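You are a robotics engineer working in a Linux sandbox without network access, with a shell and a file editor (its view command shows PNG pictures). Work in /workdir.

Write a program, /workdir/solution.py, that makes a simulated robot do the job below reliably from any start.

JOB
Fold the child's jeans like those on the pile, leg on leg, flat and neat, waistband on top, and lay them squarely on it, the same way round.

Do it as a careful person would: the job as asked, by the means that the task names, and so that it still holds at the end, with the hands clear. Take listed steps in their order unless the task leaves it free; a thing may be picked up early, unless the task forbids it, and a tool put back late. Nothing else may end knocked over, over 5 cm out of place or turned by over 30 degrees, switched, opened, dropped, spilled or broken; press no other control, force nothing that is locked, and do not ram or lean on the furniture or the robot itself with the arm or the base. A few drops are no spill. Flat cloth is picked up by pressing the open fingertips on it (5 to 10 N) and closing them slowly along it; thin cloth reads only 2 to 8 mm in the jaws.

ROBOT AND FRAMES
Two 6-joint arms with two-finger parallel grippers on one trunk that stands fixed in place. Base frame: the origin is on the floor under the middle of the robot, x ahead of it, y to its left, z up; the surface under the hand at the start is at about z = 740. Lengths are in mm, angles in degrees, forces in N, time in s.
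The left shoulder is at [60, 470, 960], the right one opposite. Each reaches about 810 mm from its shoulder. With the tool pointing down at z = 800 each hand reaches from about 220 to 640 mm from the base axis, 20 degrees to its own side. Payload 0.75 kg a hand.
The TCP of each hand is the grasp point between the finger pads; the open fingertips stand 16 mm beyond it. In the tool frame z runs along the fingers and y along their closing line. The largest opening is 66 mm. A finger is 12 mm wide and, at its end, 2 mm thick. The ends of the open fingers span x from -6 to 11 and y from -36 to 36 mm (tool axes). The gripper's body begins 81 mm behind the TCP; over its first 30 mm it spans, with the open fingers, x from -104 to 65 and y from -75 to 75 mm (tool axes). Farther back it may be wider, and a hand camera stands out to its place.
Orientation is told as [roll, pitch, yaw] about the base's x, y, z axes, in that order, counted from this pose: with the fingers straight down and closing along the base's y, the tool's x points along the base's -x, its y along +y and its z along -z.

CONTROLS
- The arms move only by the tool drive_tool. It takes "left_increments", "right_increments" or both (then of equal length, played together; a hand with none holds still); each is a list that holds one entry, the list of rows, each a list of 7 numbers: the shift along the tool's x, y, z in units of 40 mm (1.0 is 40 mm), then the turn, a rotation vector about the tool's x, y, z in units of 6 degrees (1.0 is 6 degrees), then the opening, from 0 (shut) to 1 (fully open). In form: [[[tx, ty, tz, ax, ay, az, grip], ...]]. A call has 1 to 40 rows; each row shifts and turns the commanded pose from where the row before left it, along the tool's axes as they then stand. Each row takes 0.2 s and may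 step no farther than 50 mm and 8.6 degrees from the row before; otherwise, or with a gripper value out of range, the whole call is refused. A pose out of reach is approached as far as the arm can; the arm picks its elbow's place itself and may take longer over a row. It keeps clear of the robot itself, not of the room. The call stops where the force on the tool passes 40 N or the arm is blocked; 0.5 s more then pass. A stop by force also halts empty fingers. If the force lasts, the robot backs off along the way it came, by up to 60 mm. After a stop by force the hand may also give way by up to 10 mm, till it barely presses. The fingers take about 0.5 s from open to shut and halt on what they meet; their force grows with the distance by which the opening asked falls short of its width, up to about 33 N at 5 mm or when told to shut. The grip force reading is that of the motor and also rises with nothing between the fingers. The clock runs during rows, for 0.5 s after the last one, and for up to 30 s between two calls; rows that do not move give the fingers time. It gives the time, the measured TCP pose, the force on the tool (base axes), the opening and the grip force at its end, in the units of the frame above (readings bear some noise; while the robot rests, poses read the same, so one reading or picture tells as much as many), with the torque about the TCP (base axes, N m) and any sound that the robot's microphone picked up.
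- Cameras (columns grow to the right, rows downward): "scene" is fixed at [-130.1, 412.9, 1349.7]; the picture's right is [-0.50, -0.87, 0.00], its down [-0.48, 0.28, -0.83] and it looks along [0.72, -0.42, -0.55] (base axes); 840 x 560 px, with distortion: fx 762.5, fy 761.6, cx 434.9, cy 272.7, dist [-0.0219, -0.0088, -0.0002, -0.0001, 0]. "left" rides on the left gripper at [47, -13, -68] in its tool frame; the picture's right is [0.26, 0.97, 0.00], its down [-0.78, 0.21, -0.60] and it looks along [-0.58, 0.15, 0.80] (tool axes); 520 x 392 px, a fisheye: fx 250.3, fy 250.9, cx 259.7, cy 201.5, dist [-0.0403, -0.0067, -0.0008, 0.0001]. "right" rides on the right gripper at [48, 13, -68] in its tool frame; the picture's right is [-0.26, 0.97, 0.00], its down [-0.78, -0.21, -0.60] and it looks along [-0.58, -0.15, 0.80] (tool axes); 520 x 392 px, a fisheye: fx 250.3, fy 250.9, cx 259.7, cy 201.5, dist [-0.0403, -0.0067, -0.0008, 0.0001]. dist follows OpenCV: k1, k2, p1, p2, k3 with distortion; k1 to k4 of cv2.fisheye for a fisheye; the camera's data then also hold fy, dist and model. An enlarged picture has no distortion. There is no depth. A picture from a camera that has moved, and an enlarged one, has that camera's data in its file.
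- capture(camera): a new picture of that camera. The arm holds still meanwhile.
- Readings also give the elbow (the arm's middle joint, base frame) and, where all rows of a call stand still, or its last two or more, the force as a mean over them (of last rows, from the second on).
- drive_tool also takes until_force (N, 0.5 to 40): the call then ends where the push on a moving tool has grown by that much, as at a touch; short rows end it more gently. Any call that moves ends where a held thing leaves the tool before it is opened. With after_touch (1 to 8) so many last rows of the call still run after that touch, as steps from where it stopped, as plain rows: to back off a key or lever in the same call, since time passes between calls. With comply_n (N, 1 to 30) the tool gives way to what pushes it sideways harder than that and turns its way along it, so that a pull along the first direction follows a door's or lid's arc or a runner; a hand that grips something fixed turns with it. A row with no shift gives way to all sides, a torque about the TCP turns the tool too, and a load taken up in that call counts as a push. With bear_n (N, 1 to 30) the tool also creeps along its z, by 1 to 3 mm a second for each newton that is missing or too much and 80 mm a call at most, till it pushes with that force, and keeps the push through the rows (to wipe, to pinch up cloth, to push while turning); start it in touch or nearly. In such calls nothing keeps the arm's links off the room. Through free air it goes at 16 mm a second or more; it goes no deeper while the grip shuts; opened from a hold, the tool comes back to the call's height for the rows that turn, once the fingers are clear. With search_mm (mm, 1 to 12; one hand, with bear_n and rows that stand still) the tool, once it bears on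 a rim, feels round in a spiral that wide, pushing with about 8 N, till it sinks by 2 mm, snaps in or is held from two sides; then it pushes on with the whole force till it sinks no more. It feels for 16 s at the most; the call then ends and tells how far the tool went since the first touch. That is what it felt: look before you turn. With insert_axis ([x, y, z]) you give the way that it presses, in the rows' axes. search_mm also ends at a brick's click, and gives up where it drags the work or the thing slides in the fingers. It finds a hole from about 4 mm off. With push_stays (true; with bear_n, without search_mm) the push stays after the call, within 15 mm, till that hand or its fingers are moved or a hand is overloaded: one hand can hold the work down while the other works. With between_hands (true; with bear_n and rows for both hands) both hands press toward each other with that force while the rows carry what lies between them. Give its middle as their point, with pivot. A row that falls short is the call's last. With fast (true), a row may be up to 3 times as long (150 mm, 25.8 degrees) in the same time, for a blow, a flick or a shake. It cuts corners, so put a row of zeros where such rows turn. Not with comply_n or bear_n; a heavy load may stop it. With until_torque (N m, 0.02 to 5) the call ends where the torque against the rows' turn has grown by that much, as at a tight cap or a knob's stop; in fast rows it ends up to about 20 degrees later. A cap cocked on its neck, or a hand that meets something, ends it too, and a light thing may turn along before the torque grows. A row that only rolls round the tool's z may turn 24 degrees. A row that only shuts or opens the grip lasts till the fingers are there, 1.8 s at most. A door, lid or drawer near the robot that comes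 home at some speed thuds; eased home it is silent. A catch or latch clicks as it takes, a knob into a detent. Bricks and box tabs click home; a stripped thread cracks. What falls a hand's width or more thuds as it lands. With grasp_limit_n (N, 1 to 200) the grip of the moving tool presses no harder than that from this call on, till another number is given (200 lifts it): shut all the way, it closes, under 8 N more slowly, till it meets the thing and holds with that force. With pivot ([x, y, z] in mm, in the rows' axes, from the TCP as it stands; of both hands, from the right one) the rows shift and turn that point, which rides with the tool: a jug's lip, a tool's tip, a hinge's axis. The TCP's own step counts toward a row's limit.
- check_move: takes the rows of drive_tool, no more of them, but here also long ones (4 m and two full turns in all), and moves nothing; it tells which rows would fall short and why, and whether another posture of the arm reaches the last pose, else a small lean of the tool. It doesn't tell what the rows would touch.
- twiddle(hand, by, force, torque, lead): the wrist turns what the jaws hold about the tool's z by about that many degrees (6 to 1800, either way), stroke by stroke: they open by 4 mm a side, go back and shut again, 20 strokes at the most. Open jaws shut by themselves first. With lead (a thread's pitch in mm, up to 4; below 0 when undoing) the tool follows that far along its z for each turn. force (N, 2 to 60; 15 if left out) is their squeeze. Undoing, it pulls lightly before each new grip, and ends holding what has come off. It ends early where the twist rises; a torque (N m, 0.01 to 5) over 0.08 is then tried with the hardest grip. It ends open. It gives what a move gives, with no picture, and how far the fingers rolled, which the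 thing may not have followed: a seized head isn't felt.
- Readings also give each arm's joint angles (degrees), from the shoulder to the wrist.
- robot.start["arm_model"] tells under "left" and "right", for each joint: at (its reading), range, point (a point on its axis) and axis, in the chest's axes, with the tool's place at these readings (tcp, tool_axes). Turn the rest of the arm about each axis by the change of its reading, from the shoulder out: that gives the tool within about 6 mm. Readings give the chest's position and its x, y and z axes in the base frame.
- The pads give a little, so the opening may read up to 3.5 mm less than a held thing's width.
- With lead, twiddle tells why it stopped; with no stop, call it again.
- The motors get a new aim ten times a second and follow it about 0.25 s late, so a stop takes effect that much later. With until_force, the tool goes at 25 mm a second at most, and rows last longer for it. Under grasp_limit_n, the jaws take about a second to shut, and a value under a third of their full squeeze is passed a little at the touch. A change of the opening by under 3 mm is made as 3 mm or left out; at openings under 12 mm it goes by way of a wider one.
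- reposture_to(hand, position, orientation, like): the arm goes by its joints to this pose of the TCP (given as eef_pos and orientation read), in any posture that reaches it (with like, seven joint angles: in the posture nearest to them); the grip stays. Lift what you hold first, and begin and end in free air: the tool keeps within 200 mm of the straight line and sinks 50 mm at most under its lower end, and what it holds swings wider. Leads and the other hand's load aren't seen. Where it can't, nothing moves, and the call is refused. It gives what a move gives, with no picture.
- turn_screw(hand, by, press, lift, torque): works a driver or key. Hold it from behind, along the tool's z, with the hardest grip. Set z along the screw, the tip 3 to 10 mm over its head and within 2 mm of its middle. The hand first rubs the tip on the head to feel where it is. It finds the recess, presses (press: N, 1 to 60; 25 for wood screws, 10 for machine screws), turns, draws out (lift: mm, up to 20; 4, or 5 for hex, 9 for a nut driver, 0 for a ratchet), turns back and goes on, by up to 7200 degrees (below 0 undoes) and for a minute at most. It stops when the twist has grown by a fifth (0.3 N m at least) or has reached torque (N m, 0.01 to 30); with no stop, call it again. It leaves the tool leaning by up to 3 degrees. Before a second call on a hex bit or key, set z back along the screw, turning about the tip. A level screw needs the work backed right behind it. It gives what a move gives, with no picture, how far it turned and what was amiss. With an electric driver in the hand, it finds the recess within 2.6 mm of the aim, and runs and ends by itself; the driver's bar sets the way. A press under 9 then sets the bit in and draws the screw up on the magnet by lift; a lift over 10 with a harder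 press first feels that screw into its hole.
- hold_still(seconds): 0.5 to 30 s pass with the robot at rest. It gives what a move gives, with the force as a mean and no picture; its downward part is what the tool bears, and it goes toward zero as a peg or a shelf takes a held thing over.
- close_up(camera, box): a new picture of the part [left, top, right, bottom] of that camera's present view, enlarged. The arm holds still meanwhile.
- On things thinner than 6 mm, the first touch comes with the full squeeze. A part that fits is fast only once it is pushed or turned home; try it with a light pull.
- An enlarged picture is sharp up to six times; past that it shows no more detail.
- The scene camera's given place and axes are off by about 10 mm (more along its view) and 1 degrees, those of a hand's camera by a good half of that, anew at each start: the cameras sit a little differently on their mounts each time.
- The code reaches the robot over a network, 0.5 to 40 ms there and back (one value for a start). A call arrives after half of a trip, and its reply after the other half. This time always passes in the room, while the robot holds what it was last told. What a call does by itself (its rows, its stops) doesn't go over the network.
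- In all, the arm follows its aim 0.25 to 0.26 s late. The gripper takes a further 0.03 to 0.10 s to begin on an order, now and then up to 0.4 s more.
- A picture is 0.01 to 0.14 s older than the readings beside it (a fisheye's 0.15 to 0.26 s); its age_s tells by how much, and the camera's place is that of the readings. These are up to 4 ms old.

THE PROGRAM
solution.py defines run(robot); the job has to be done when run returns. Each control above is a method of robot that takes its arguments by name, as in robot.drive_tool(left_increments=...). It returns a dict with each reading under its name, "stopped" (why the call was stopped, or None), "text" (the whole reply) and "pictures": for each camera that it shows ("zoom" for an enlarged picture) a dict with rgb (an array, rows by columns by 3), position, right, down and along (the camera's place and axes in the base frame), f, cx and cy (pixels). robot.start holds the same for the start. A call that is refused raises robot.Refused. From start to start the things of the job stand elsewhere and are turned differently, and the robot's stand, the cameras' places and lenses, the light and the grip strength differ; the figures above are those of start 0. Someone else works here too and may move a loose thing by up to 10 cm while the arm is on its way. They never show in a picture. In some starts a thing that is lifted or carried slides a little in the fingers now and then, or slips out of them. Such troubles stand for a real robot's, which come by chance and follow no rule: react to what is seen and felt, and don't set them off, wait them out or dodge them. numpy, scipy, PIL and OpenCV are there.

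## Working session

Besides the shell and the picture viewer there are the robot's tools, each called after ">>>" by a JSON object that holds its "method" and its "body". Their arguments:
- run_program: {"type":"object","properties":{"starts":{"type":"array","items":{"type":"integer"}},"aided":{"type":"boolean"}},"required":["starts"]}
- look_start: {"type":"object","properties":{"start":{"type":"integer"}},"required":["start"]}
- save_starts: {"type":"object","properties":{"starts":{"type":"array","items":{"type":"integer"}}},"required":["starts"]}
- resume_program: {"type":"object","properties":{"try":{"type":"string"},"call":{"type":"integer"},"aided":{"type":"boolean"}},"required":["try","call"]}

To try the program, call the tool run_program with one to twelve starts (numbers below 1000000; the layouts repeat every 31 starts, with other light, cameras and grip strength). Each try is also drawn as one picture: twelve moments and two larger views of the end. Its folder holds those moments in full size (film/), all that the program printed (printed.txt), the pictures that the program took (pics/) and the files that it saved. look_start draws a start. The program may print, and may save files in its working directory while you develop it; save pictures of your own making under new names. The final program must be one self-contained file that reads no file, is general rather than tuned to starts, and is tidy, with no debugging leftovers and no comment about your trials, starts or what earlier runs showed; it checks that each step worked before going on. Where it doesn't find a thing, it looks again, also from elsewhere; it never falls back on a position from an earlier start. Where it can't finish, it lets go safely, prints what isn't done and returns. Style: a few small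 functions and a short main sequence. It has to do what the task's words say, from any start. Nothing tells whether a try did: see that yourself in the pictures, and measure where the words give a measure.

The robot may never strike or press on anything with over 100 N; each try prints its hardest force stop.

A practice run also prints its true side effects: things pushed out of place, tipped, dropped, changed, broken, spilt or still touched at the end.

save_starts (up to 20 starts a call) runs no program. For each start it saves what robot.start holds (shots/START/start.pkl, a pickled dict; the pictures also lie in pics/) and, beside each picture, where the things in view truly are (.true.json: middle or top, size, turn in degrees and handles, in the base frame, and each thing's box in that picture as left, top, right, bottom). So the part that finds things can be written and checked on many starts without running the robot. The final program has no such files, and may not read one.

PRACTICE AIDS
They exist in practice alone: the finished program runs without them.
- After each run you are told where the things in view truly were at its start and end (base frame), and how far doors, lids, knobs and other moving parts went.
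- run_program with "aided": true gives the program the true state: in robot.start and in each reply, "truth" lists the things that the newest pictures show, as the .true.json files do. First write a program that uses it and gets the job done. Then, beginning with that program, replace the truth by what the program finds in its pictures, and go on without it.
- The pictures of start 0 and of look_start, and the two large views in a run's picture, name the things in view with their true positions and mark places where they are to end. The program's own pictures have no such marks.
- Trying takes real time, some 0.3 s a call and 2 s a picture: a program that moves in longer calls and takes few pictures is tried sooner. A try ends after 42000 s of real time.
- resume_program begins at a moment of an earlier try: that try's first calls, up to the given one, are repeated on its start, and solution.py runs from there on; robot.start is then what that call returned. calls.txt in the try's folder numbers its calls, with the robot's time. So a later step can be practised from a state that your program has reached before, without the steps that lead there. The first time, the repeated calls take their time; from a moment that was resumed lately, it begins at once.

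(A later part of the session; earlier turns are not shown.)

View /workdir/view/a.png

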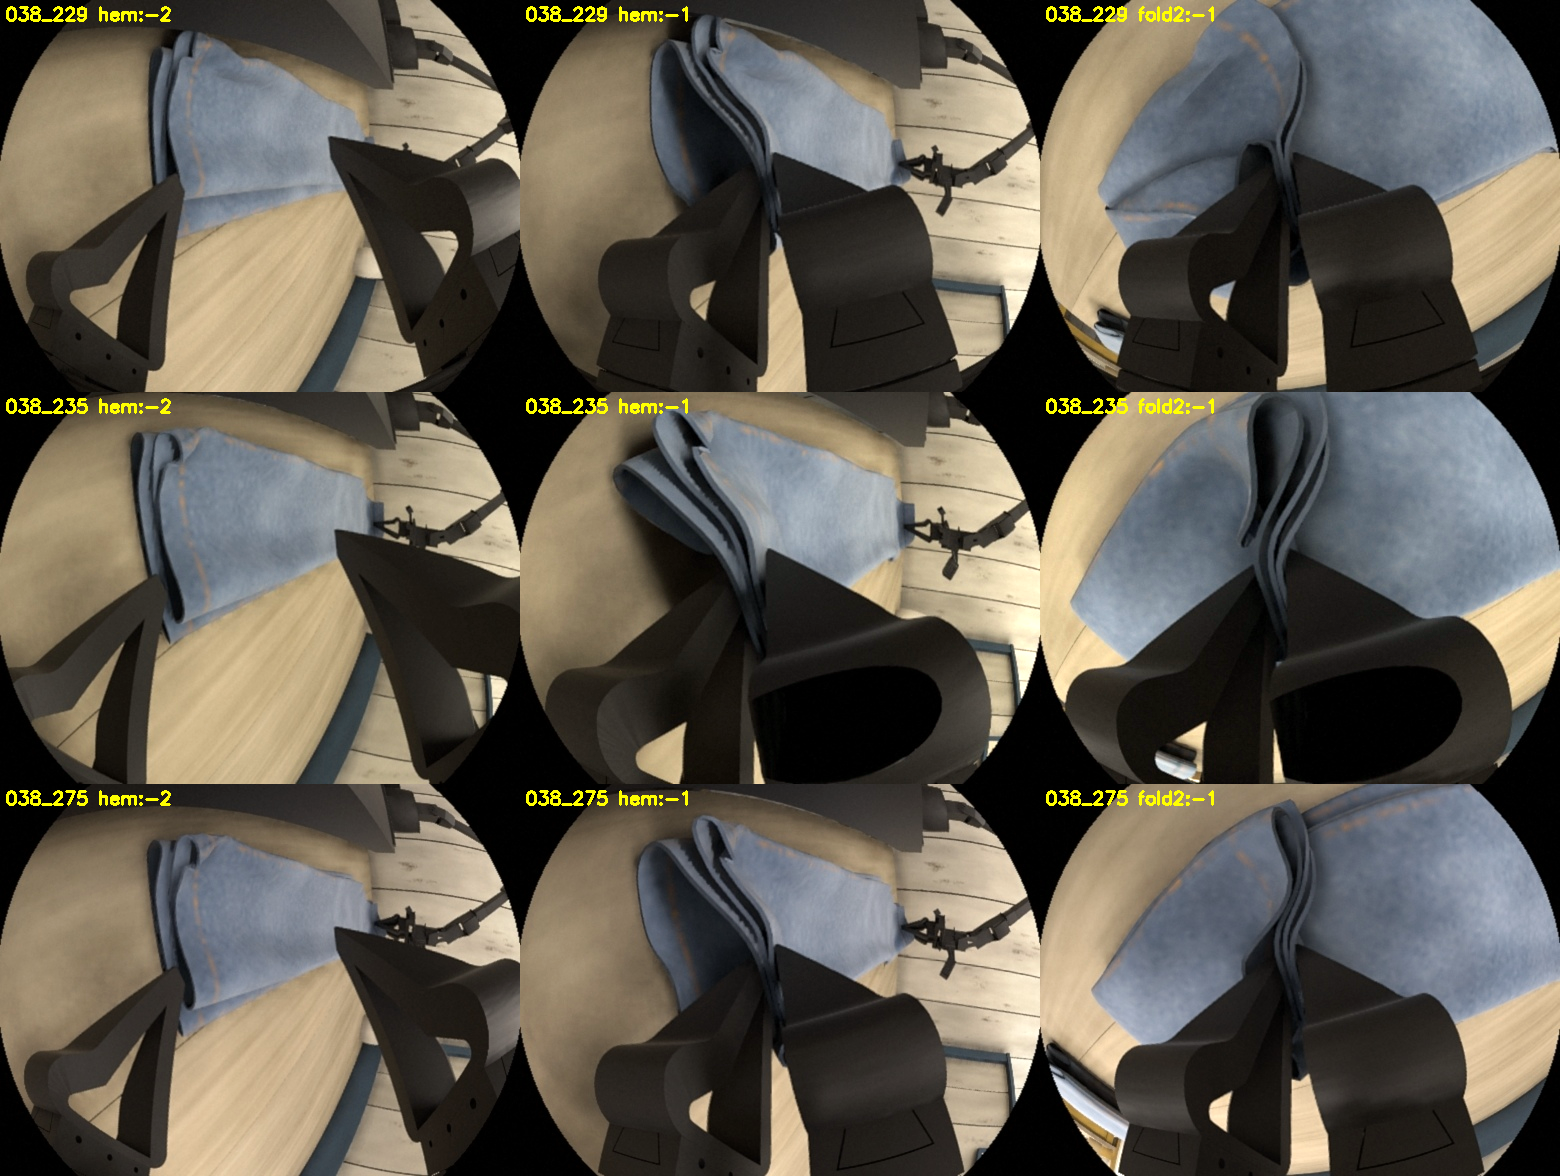

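```bash
cd /workdir; ls dev; wc -l dev/*.py | tail -40
```

```text
ba.py
back.py
bias.py
build.sh
cc.py
clear.py
clear2.py
clear3.py
clear4.py
core.py
core_021.py
core_e13.py
dbg.py
e0.py
e1.py
e10.py
e11.py
e12.py
e13.py
e2.py
e3.py
e4.py
e5.py
e6.py
e7.py
e8.py
e9.py
edge.py
ends.py
ev.py
ev2.py
ev3.py
f2.py
far.py
final.sh
flap.py
grid.py
head.py
hemfold.py
hp.py
j2.py
job.py
job_020.py
job_021.py
job_022.py
job_023.py
job_024.py
job_025.py
job_027.py
job_030.py
job_033.py
job_034.py
job_e11.py
job_e13.py
judge.py
keys.py
kin.py
lay.py
layouts.py
legs.py
lib0.py
lib1.py
mark.py
mock.py
mos.py
optc.py
pe.py
pk.py
push.py
pv.py
pv2.py
raw.py
rawu.py
res.py
sc.py
score.py
see.py
see_021.py
see_e13.py
sheet.py
show.py
slide.py
solution_024.py
solution_029.py
solution_037.py
st.py
state.py
sv.py
swerve.py
swerve2.py
t1.py
t2.py
t3.py
t4.py
t5.py
t6.py
t7.py
t8.py
t9.py
topu.py
vis.py
    10 dev/mark.py
    51 dev/mock.py
    14 dev/mos.py
    25 dev/optc.py
     6 dev/pe.py
    17 dev/pk.py
    18 dev/push.py
     9 dev/pv.py
    15 dev/pv2.py
    17 dev/raw.py
     9 dev/rawu.py
    36 dev/res.py
    11 dev/sc.py
    12 dev/score.py
   135 dev/see.py
   124 dev/see_021.py
   110 dev/see_e13.py
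    12 dev/sheet.py
    33 dev/show.py
    11 dev/slide.py
   930 dev/solution_024.py
   962 dev/solution_029.py
   971 dev/solution_037.py
    13 dev/st.py
    19 dev/state.py
    23 dev/sv.py
    17 dev/swerve.py
    19 dev/swerve2.py
     8 dev/t1.py
    12 dev/t2.py
    12 dev/t3.py
    10 dev/t4.py
     8 dev/t5.py
     7 dev/t6.py
     9 dev/t7.py
    11 dev/t8.py
     7 dev/t9.py
    10 dev/topu.py
    34 dev/vis.py
 11509 total
```

```bash
cd /workdir/dev; cat job.py
```

```text
# ---------------------------------------------------------------- looking

# Fingertip place, yaw and lean of the views from which the cameras are checked against each other.
SURVEY = {"left": [(400, 330, 1020, 0, -25), (380, 200, 1020, 0, -30), (340, 300, 900, -50, 0),
                   (500, 400, 900, -90, 0), (540, 250, 870, 60, 0), (520, 330, 850, 0, 15)],
          "right": [(400, -385, 1030, 0, -25), (320, -120, 975, 0, -15), (330, -150, 900, 50, 0),
                    (480, -230, 900, 90, 0), (470, -120, 900, -60, 0), (540, -150, 870, 0, 20)]}
WATCHING = vec(400, -70, 1050), tool(-85, 42, -85)  # from here the left hand sees the pile


def look_from(arms, poses):
    arms.move({h: [pose, pose] for h, pose in poses.items()})
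    return [arms.picture(h) for h in poses]


def look_at(arms, spots):
    """Two pictures by each hand from as steeply above its spot as it can reach."""
    pictures = []
    for swing in (-20, 20):
        poses = {}
        for hand, spot in spots.items():
            yaw = heading(arms.from_shoulder(hand, spot)) + swing
            for lean in range(24, -30, -3):
                poses[hand] = vec(*spot[:2], 1010) - (75 - 3.5 * lean) * bearing(yaw), tool(yaw, -lean, yaw)
                if arms.stretch(hand, *poses[hand]) < 560:
                    break
        pictures += look_from(arms, poses)
    return pictures


def survey(arms, aside):
    """Look over the whole table, measure the arms' errors if that is still needed, and find pile, jeans and wall."""
    tag("survey")  # dev
    pictures = [arms.picture(h) for h in HANDS]
    for views in zip(*SURVEY.values()):
        pictures += look_from(arms, {h: arms.reachable(h, vec(x, y + aside, z), tool(yaw + aside / 3, lean))
                                     for h, (x, y, z, yaw, lean) in zip(HANDS, views)})
    if not arms.proven:
        errors, misfit = calibrate(pictures)
        note("misfit", (misfit * 100).astype(int), {h: np.r_[np.degrees(e[:6])] for h, e in errors.items()})  # dev
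        check(np.median(misfit) < 0.15, "the pictures of the table don't agree")
        arms.correct(errors)
    pile = look_at_pile(arms, find_pile(pictures))
    beside_pile = [picture for picture in pictures if picture["position"][1] > pile.middle()[1] + 80]
    return pile, find_jeans(beside_pile, pile, -90), find_wall(pictures)


def look_at_pile(arms, guess):
    """The pile from above, with u running toward its waistband."""
    tag("pile")  # dev
    pictures = look_at(arms, {"right": guess.middle()})
    pile = find_pile(pictures)
    seen("pile", pile); note("mark", waistband_mark(pictures, pile))  # dev
    return Outline(pile.points, pile.direction - 180) if waistband_mark(pictures, pile) < 0.4 else pile


def look_at_jeans(arms, guess, pile):
    """Look at the jeans where they ought to lie, and again where they do if that is elsewhere."""
    for _ in range(3):
        middle = guess.middle()
        if guess.length > 1.5 * pile.length:
            spots = {"left": guess.at(0.2 * guess.length, 0), "right": guess.at(0.8 * guess.length, 0)}
        else:
            spots = {"right": middle}
            arms.move({"left": (vec(400, max(middle[1], 0) + 250, 970), tool(-90))})
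        guess = find_jeans(look_at(arms, spots), pile, guess.direction)
        seen("jeans", guess)  # dev
        if np.linalg.norm(guess.middle() - middle) < 70:
            return guess
    raise Trouble("the jeans don't stay where I look for them")


def look_at_free_end(arms, strip, pile):
    """The strip whose waist the left hand holds, placed by where the right hand sees its other end."""
    found = find_jeans(look_at(arms, {"right": strip.at(strip.length - 95, 0)}), pile, strip.direction)
    placed = strip.placed(found.at(found.length - strip.length, (strip.width - found.width) / 2), found.direction)
    seen("end of strip", found); note("moved by", *strip.place_of(placed.origin), "turn", placed.direction - strip.direction)  # dev
    check(abs(strip.place_of(placed.origin)[0]) < 60, "the strip isn't as long as it should be")
    return placed


def watch_pile(arms):
    """The pile as the left hand sees it from the side, which serves only to tell changes; None if it doesn't."""
    pictures = look_from(arms, {"left": WATCHING})
    with suppress(Trouble):
        return find_pile(pictures)


def follow_pile(pile, before, now):
    """The pile, moved as far as two looks from the same place differ."""
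    if not (before and now):
        return pile
    shift, swing = now.middle() - before.middle(), (now.direction - before.direction + 90) % 180 - 90
    note("pile from left", shift[:2], "turn", swing, "gap", size_gap(now, before), "abs", (now.middle() - pile.middle())[:2])  # dev
    if np.linalg.norm(shift) < 15 + size_gap(now, before):
        return pile
    direction = pile.direction + swing
    return pile.placed(pile.middle() + shift - pile.length / 2 * bearing(direction), direction)


# ---------------------------------------------------------------- gripping

HOVER = 32  # the height from which a pinch takes its last look
SCOOP_LEAN = 59  # flat enough for the lower fingertip to slide along the table
END_DEPTH, PACKET_DEPTH = 18, 36  # how far it slides under an end of the jeans and under the folded packet


def edge_beyond(picture, edge, outward, most):
    """How far beyond the expected point a picture shows the cloth's edge, with its dark openings."""
    out, side, _ = np.moveaxis(grid(np.arange(-most, most + 1), np.arange(-3, 4), 0), -1, 0)
    points = edge + out[..., None] * bearing(outward) + side[..., None] * bearing(outward + 90)
    denim, light, _ = sample(picture, points)[0].mean(axis=1).T
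    return np.sum((denim > 0.5) | (light < np.log(0.22 * picture["wood"][0]))) - most - 0.5


def edge_miss(picture, cloth, edge, outward, limit):
    """The same from close by, making sure that the cloth hasn't been moved."""
    miss = edge_beyond(picture, edge, outward, limit + 12)
    note("edge miss", miss, "bare%", 100 * bare_share(picture, cloth)); SAVE["marks"].setdefault(SAVE["tag"], []).extend([edge, edge + miss * bearing(outward)])  # dev
    check(abs(miss) < limit and bare_share(picture, cloth) < 0.2, "the jeans aren't where I saw them")
    return miss


def touch_down(arms, aims, force):
    """Lower each hand over its aim, step by step, till a fingertip presses on the table."""
    for step in range(14):
        shifts = {}
        for hand, aim in aims.items():
            (tip, axes), missing = arms.pose(hand), force - arms.reply[hand + "_wrist_force"][2]
            height = tip[2] - HALF_OPENING * abs(axes[2, 1]) - TABLE
            if step < 2:
                shifts[hand] = (aim - tip) * [1, 1, 0] + ((16, 5)[step] - height) * UP
            elif height > 12 or missing > 0:
                shifts[hand] = -max(height - 5, 1.2 + 0.5 * missing) * UP
        if not shifts:
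            return
        arms.shift(shifts, step=12)
    raise Trouble("the fingers don't get down to the table")


def check_hold(arms, hands, thickness=1.0):
    check(all(arms.width(hand) > thickness for hand in hands), "the cloth isn't in the fingers")


def pinch_pose(arms, hand, spot, outward):
    """The open hand with its inner fingertip over a spot, leaning sideways as far as reach needs; None if it can't."""
    tip = spot + HALF_OPENING * bearing(outward) + HOVER * UP
    yaw = outward - 90 * np.sign(arms.from_shoulder(hand, tip) @ bearing(outward - 90))
    for lean in range(0, 43):
        if arms.stretch(hand, tip, tool(yaw, lean, yaw)) < MOST_STRETCH:
            return tip, tool(yaw, lean, yaw)
    return None


def try_pinch(arms, cloth, spots, force):
    """Press the open fingertips on the cloth's edge and shut them; return where the inner ones caught it."""
    hover = {h: pinch_pose(arms, h, *spots[h]) for h in spots}
    arms.move({h: [(tip + 50 * UP, axes), (tip, axes), (tip, axes)] for h, (tip, axes) in hover.items()},
              grips={h: 1.0 for h in spots})
    aims = {}
    for hand, (spot, outward) in spots.items():
        edge = spot + cloth.to_edge(spot, outward) * bearing(outward) + 6 * UP
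        aims[hand] = hover[hand][0] + edge_miss(arms.picture(hand), cloth, edge, outward, 14) * bearing(outward)
    touch_down(arms, aims, force)
    held = {h: arms.pose(h)[0] - HALF_OPENING * bearing(outward) for h, (_, outward) in spots.items()}
    paths = {h: [(arms.goal[h][0] - inward * bearing(outward), arms.goal[h][1]) for inward in np.linspace(12, 45, 11)]
             for h, (_, outward) in spots.items()}
    arms.follow(paths, {h: 0.0 for h in spots}, grasp_limit_n=25)
    [arms.picture(h) for h in spots]  # dev
    return {h: at for h, at in held.items() if arms.width(h) > 1 and not once("miss " + h)}  # dev
    return {h: at for h, at in held.items() if arms.width(h) > 1}


def pinch(arms, cloth, spots):
    """Pinch the cloth at each hand's (spot, outward heading), again with a hand that stays empty."""
    held = {}
    for force in (8, 9, 10):
        held.update(try_pinch(arms, cloth, {h: spot for h, spot in spots.items() if h not in held}, force))
        if len(held) == len(spots):
            return held
    raise Trouble("the fingers don't catch the cloth")


def scooping(hand, direction, lean):
    """The tool pointing toward a heading, one finger above the other."""
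    return tool(direction + (90 if hand == "left" else -90), lean, direction)


def scoop_heading(hand, edge, inward, wall):
    """The heading nearest to inward that keeps the hand off the robot's body and the wrist off the wall."""
    for direction in inward + np.arange(0, 50, 2) * (-1 if hand == "left" else 1):
        axes = scooping(hand, direction, SCOOP_LEAN)
        wrist, camera = edge - WRIST_TO_TIP * axes[:, 2], edge + axes @ vec(65, 0, -100)
        if min(wrist[0] - 55, camera[0]) > 190 and wrist[1] < wall - 25:
            return direction
    raise Trouble("there is no room for the hand at the end of the jeans")


def scoop(arms, hand, cloth, wall, depth, thickness):
    """Slide the lower finger so far under the hand's own end of the cloth and shut; return the (u, v) held."""
    u, outward = (25, cloth.direction + 180) if hand == "left" else (cloth.length - 25, cloth.direction)
    inside = cloth.at(u, cloth.middle_at(u)) - 35 * bearing(outward)
    edge = inside + cloth.to_edge(inside, outward) * bearing(outward)
    direction = scoop_heading(hand, edge, outward + 180, wall)
    axes, ahead = scooping(hand, direction, SCOOP_LEAN), bearing(direction)
    sideways = (ahead @ cloth.across) * cloth.across
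    edge -= (depth + 25) * sideways
    above = HALF_OPENING * axes[:, 1] * np.sign(axes[2, 1])
    ready = edge - 14 * ahead + above + 22 * UP
    approach = [(ready + 90 * UP, scooping(hand, direction, 35)), (ready + 40 * UP, axes), (ready, axes), (ready, axes)]
    arms.move({hand: approach})
    miss = edge_miss(arms.picture(hand), cloth, edge - 22 * cloth.across + 2 * UP, direction + 180, 32)
    touch_down(arms, {hand: edge - (miss + 8) * ahead + above}, 6)
    tip = arms.goal[hand][0] + 0.3 * (arms.reply[hand + "_wrist_force"][2] - 4) * UP
    gap = (edge + above - arms.pose(hand)[0]) @ ahead - miss + 8
    arms.move({hand: [(tip + gap * ahead, axes), (tip + (gap + depth) * ahead + 3 * UP, axes)]}, step=7)
    arms.set_grip({hand: 0.0}, grasp_limit_n=33)
    arms.picture(hand); note(hand, "scooped", *cloth.place_of(arms.pose(hand)[0] + miss * ahead), "swerve", direction - outward - 180, "w", arms.width(hand))  # dev
    if arms.width(hand) < thickness:
        arms.set_grip({hand: 1.0})
        arms.move({hand: approach[::-1]}, step=15)
        raise Trouble("the fingers didn't get round all the layers")
    return cloth.place_of(arms.pose(hand)[0] + miss * ahead - 14 * sideways)


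def let_go(arms, hands):
    arms.set_grip({h: 1.0 for h in hands})
    arms.move({h: arms.reachable(h, arms.goal[h][0] + 90 * UP, arms.goal[h][1]) for h in hands}, step=30)


def back_off(arms, hands):
    """Set down whatever these hands hold, let go and bring them back up."""
    tag("back off")  # dev
    for hand in hands:
        with suppress(Trouble, arms.robot.Refused):
            if arms.grip[hand] < 1 < arms.width(hand):
                arms.shift({hand: (TABLE + 25 - arms.pose(hand)[0][2]) * UP}, step=15, until_force=15)
    with suppress(Trouble, arms.robot.Refused):
        let_go(arms, hands)
    for hand in hands:
        with suppress(arms.robot.Refused):
            arms.go_home(hand)


# ---------------------------------------------------------------- folding

HEM_ROOM = 165  # what the right hand needs between the hems and the pile
LANE_Y, WAIST_Y = 375, 470  # where the waist lies for the second and the third fold
BEND = 26  # the length of cloth that the fold at the waist takes up
# The way of the closing fingers' flanks and the camera's housing, from the fingertips, and the room that each needs.
HAND_BULK = [(vec(0, y, -52), 30) for y in np.linspace(-57, 57, 7)] + [(vec(60, 13, -90), 14)]


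def clear_of_pile(tip, axes, pile):
    """Whether a hand that comes down from this hover keeps off the pile."""
    for part, margin in HAND_BULK:
        point = tip - HOVER * UP + axes @ part
        beside = np.linalg.norm(pile.points[:, :2] - point[:2], axis=1).min()
        if np.hypot(beside, max(point[2] - PILE_TOP, 0)) < margin:
            return False
    return True


def first_within_reach(arms, hand, spots, pile):
    """The first (spot, outward heading) where the hand can pinch without touching the pile; None if there is none."""
    for spot, outward in spots:
        pose = pinch_pose(arms, hand, spot, outward)
        if pose and clear_of_pile(*pose, pile):
            note(hand, "back", np.linalg.norm(spot - spots[0][0]), "turn", outward - spots[0][1], "lean", np.degrees(np.arccos(-pose[1][2, 2])))  # dev
            return spot, outward
    return None


def far_leg_spots(arms, jeans, pile):
    """Where to pinch the far leg: at its hip, and across its hem's corner or else a little way up the seam."""
    across = jeans.direction + 90
    hip = jeans.at(85, jeans.to_edge(jeans.at(85, 0), across) - 25)
    corner = jeans.points[np.argmax(jeans.points @ bearing(across - 45))] - 29 * bearing(across - 45) + TABLE * UP
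    ways = sorted((up * np.sin(np.radians(slant)) + 0.25 * abs(slant - 45), up, slant)
                  for up in (0, 10, 20, 30) for slant in range(20, 75, 5))
    spots = {"left": [(hip, across + slant) for slant in range(18, 70, 5)],
             "right": [(corner - up * jeans.along, across - slant) for _, up, slant in ways]}
    return {hand: first_within_reach(arms, hand, spots[hand], pile) for hand in HANDS}


def make_room(arms, jeans, pile, wall):
    """Draw the open jeans a little away from the pile; return both as they lie then."""
    tag("room")  # dev
    waist = scoop(arms, "left", jeans, wall, END_DEPTH, 0.5)
    jeans = draw_by_waist(arms, jeans, waist, 62, wall - 115)  # the hand has to fit behind the waist again
    let_go(arms, ["left"])
    pile = look_at_pile(arms, pile)
    return look_at_jeans(arms, jeans, pile), pile


def fold_leg_on_leg(arms, jeans, pile):
    """Turn the far leg over onto the near one; return where the strip ought to lie."""
    tag("pinch1")  # dev
    spots = far_leg_spots(arms, jeans, pile)
    check(all(spots.values()), "I can't get at the far leg")
    held = pinch(arms, jeans, spots)
    arms.proven = True
    tag("fold1")  # dev
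    paths = {h: [] for h in HANDS}
    for hand in HANDS:
        (u, v), axes = jeans.place_of(held[hand]), arms.goal[hand][1]
        upright, slant = turn_between(axes, tool(yaw_of(axes))), spots[hand][1] - jeans.direction - 90
        note(hand, "held", u, v, "slant", slant, "lean", np.degrees(np.linalg.norm(upright)))  # dev
        for share in np.arange(1, 17) / 16:
            side, rise = np.cos(np.pi * share), np.sin(np.pi * share)
            if hand == "left":
                height = 0.92 * v * rise + 6 + 19 * share ** 2
                tip = jeans.at(u + 8 * rise - 4 * share, v * side + 16 * share, height)
            else:
                height = np.interp(side, [-1, -0.8, 0, 0.55, 0.9, 1], [25, 58, 138, 109, 47, 6])
                tip = jeans.at(u - 8 * rise + 2 * share, v * side - 3 * share, height)
            swing = np.radians(-2 * slant) * np.clip((share - 0.15) / 0.65, 0, 1)
            paths[hand].append(arms.reachable(hand, tip, turn(swing * UP) @ turn(0.45 * share * upright) @ axes))
    arms.follow(paths)
    arms.settle({h: path[-1] for h, path in paths.items()})
    [arms.picture(h) for h in HANDS]  # dev
    check_hold(arms, HANDS)
    let_go(arms, HANDS)
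    tag("strip")  # dev
    return jeans.placed(jeans.at(0, -jeans.width / 4), jeans.direction)


def turn_over(arms, hand, cloth, end, height):
    """Carry the end that a hand holds in an arc to a point, mirroring the tool's yaw as the cloth turns; let go."""
    start, axes = arms.goal[hand]
    swing = turn_between(axes, tool(2 * (cloth.direction + 90) - yaw_of(axes)))
    path = []
    for share in np.linspace(0, 1, int(np.linalg.norm(end - start) / 21))[1:]:
        tip = start + (end - start) * (1 - np.cos(np.pi * share)) / 2 + height * np.sin(np.pi * share) * UP
        path.append(arms.reachable(hand, tip, turn(swing * min(1, 1.3 * share)) @ axes))
    arms.follow({hand: path})
    arms.settle({hand: path[-1]})
    arms.picture(hand)  # dev
    check_hold(arms, [hand])
    let_go(arms, [hand])


def draw_by_waist(arms, strip, waist, distance, wall):
    """Draw the cloth so far to the left as the wall allows, in line with its middle so that it doesn't turn."""
    tip, axes = arms.goal["left"]
    line, upright = strip.at(*waist) - strip.at(290, -10), tool(yaw_of(axes))
    pull = line * max(min(distance, wall - 65 - tip[1]), 0) / line[1]
    arms.move({"left": [(tip + 3 * UP, upright), (tip + 3 * UP + pull, upright)]}, step=20)
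    check_hold(arms, ["left"])
    return strip.placed(strip.origin + pull, strip.direction)


def take_hems(arms, strip, pile, wall):
    """Scoop up the hems while the left hand keeps the waist; return the strip as it lies and the (u, v) held."""
    for tries_left in (2, 1, 0):
        try:
            tag("hem")  # dev
            strip = look_at_free_end(arms, strip, pile)
            return strip, scoop(arms, "right", strip, wall, END_DEPTH, 2.5)
        except Trouble as trouble:
            check(tries_left, trouble)
            note("HEM TROUBLE", trouble)  # dev
            back_off(arms, ["right"])


def fold_hems(arms, strip, waist, pile, wall):
    """Stretch the strip out in front of the robot and fold its hems over the knees; return the doubled strip."""
    u, v = strip.place_of(pile.points)
    room = np.min(u[np.abs(v - strip.middle_at(strip.length - 25)) < 125], initial=np.inf) - strip.length
    note("room", room)  # dev
    strip = draw_by_waist(arms, strip, waist, max(HEM_ROOM - room, 5), wall)
    strip, (u, v) = take_hems(arms, strip, pile, wall)
    tag("fold2")  # dev
    lane = strip.placed(vec(np.clip(strip.middle()[0], 360, 395), LANE_Y, 0), -90)
    square = turn(np.radians(lane.direction - strip.direction) * UP)
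    tip, raised = arms.goal["right"][0], tool(yaw_of(arms.goal["right"][1]), 25, strip.direction + 180)
    left_way = [arms.goal["left"], (lane.at(*waist, 30), square @ arms.goal["left"][1])]
    right_way = [(tip + 65 * UP - 10 * strip.along, raised), (lane.at(u - 20, v, 95), square @ raised)]
    arms.move({"left": left_way, "right": right_way}, step=25)
    check_hold(arms, HANDS)
    lane.length = 2 * pile.length + BEND
    turn_over(arms, "right", lane, lane.at(2 * lane.length - u, v - 1, 26), 55)
    return lane


def fold_waist(arms, strip, waist, pile, wall):
    """Draw the doubled strip clear of the pile and lay its waistband on the fold of the hems."""
    tag("doubled")  # dev
    u, v = waist
    strip = draw_by_waist(arms, strip, waist, WAIST_Y - u - arms.goal["left"][0][1], wall)
    strip = look_at_free_end(arms, strip, pile)
    arms.move({"right": (vec(400, -230, 1000), tool(20))})
    tag("fold3")  # dev
    turn_over(arms, "left", strip, strip.at(strip.length - u + 2, v - 3, 38), 135)
    return pile.placed(strip.at(strip.length - pile.length, 0), strip.direction)


def fold_in_thirds(arms, strip, pile, wall):
    """Fold the hems over the knees, unless that is done, and the waist over both; return where that ought to lie."""
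    tag("waist")  # dev
    waist = scoop(arms, "left", strip, wall, END_DEPTH, 3.0)
    if strip.length > 2.45 * pile.length:
        strip = fold_hems(arms, strip, waist, pile, wall)
    return fold_waist(arms, strip, waist, pile, wall)


# ---------------------------------------------------------------- laying it on the pile

TWIST, SWAY = 2.5, 3  # how far the hanging packet turns in the fingers and swings aside


def lift_packet(arms, packet, pile, wall):
    """Take the packet by its waistband end and let it hang in front of the pile; return the (u, v) held."""
    tag("scoop")  # dev
    behind = arms.reachable("left", packet.at(-130, 0, 230), tool(packet.direction))
    fold = packet.at(0, 0, 8), packet.direction + 180
    before = edge_beyond(look_from(arms, {"left": behind})[0], *fold, 50)
    u, v = scoop(arms, "right", packet, wall, PACKET_DEPTH, 10)
    pushed = edge_beyond(arms.picture("left"), *fold, 50) - before
    u += np.clip(pushed, 0, PACKET_DEPTH)  # as far as the finger has pushed the packet, it holds less of it
    note("pushed", pushed, "before", before); tag("carry")  # dev
    tip, inward, high = arms.pose("right")[0], packet.direction + 180, PILE_TOP + u + 30
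    before_pile = vec(min(pile.origin[0], 290), pile.origin[1], high)
    way = [(tip + 50 * UP + 20 * packet.along, scooping("right", inward, 50)),
           (tip + 140 * UP + 80 * packet.along, scooping("right", inward, 30)),
           (tip * [1, 1, 0] + 170 * packet.along + high * UP, scooping("right", inward + 30, 0)),
           (before_pile, scooping("right", max(pile.direction, 0) + 180, 0))]
    arms.move({"right": [arms.reachable("right", *pose) for pose in way],
               "left": [arms.goal["left"]] * 2 + [(vec(400, 120, 1000), tool(-85, 20, -85)), WATCHING]}, step=28)
    check_hold(arms, ["right"], 8)
    return u, v


def lay_on_pile(arms, packet, pile, u, v):
    """Set the lower end of the packet, held at (u, v), on the pile's first edge and lay it down along the pile."""
    tag("lay")  # dev
    pile = pile.placed(pile.origin + SWAY * pile.across, pile.direction - TWIST)
    top, near, back = PILE_TOP - TABLE, (pile.length - packet.length) / 2 + 4, pile.direction + 180
    last_axes = arms.reachable("right", pile.at(near + u, v, top + 28), scooping("right", back, 45))[1]
    reach = u - np.interp(-last_axes[:, 2] @ pile.along, [0, 0.5], [22, 11])  # an upright hand takes up more cloth
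    path = [arms.reachable("right", pile.at(near + reach * np.sin(angle), v, top + 28 + (u - 43) * np.cos(angle)),
                           scooping("right", back, np.degrees(angle) / 2)) for angle in np.linspace(0, np.pi / 2, 15)]
    arms.move({"right": (path[0][0] + 40 * UP, path[0][1])}, step=25)
    arms.move({"right": path[0]}, step=20)
    arms.picture("left")  # dev
    arms.follow({"right": path[1:]})
    arms.settle({"right": path[-1]})
    arms.picture("left"); note("release lean", np.degrees(np.arcsin(-path[-1][1][:, 2] @ pile.along))); tag("release")  # dev
    check_hold(arms, ["right"], 8)


def slide_out(arms, pile):
    """Open the right hand and draw its lower finger out from under the jeans on the pile."""
    arms.shift({"right": 10 * UP}, step=4, grips={"right": 0.6})
    tip, back = arms.goal["right"][0], pile.direction + 180
    way = [arms.reachable("right", tip + out * pile.along + up * UP, scooping("right", back, lean))
           for out, up, lean in ((45, 30, 25), (65, 100, 10))]
    arms.move({"right": way}, step=15)
    arms.set_grip({"right": 1.0})


def overhang(arms, pile):
    """Look how far the jeans on the pile stand over its edges."""
    tag("end")  # dev
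    patches = denim_patches(look_at(arms, {"right": pile.middle()}), PILE_TOP + 33, 100)
    check(patches, "I don't see the jeans on the pile")
    u, v = pile.place_of(min(patches, key=lambda patch: patch[:, 1].mean()))
    seen("end", Outline(min(patches, key=lambda patch: patch[:, 1].mean()), pile.direction)); note("over", -np.percentile(u, 1), np.percentile(u, 99) - pile.length, np.percentile(np.abs(v), 98) - pile.width / 2); tag("side"); arms.picture("left")  # dev
    first, last = np.percentile(u, [1, 99])
    return max(-first, last - pile.length, np.percentile(np.abs(v), 98) - pile.width / 2)


# ---------------------------------------------------------------- the job

def fold_and_stack(arms, aside):
    """Look how far the jeans are folded and do the rest; return how far they stand over the pile's edges."""
    pile, jeans, wall = survey(arms, aside)
    seen("jeans", jeans); note("wall", wall); SAVE["wall"] = wall  # dev
    if legs_apart(jeans):
        if not far_leg_spots(arms, jeans, pile)["right"]:
            jeans, pile = make_room(arms, jeans, pile, wall)
        jeans = fold_leg_on_leg(arms, jeans, pile)
    jeans = look_at_jeans(arms, jeans, pile)
    check(jeans.width < 1.3 * pile.width, "the jeans don't lie leg on leg")
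    if once("stop after legs"): return 0  # dev
    if jeans.length > 1.5 * pile.length:
        jeans = fold_in_thirds(arms, jeans, pile, wall)
    pile, watched = look_at_pile(arms, pile), watch_pile(arms)
    tag("packet")  # dev
    jeans = look_at_jeans(arms, jeans, pile)
    check(size_gap(jeans, pile) < 50, "the folded jeans aren't the size of those on the pile")
    held = lift_packet(arms, jeans, pile, wall)
    pile = follow_pile(pile, watched, watch_pile(arms))
    lay_on_pile(arms, jeans, pile, *held)
    slide_out(arms, pile)
    return overhang(arms, pile)


def run(robot):
    arms = Arms(robot)
    for aside in (0, 25, -25, 12, -12):
        try:
            over = fold_and_stack(arms, aside)
            print("Done" if over < 20 else f"Not done: the jeans stand {over:.0f} mm over the pile's edge")
            return
        except (Trouble, robot.Refused, ValueError) as trouble:
            print("Trouble:", trouble)
            note("TROUBLE", trouble)  # dev
            back_off(arms, HANDS)
    print("Not done: the jeans aren't folded and on the pile")
```

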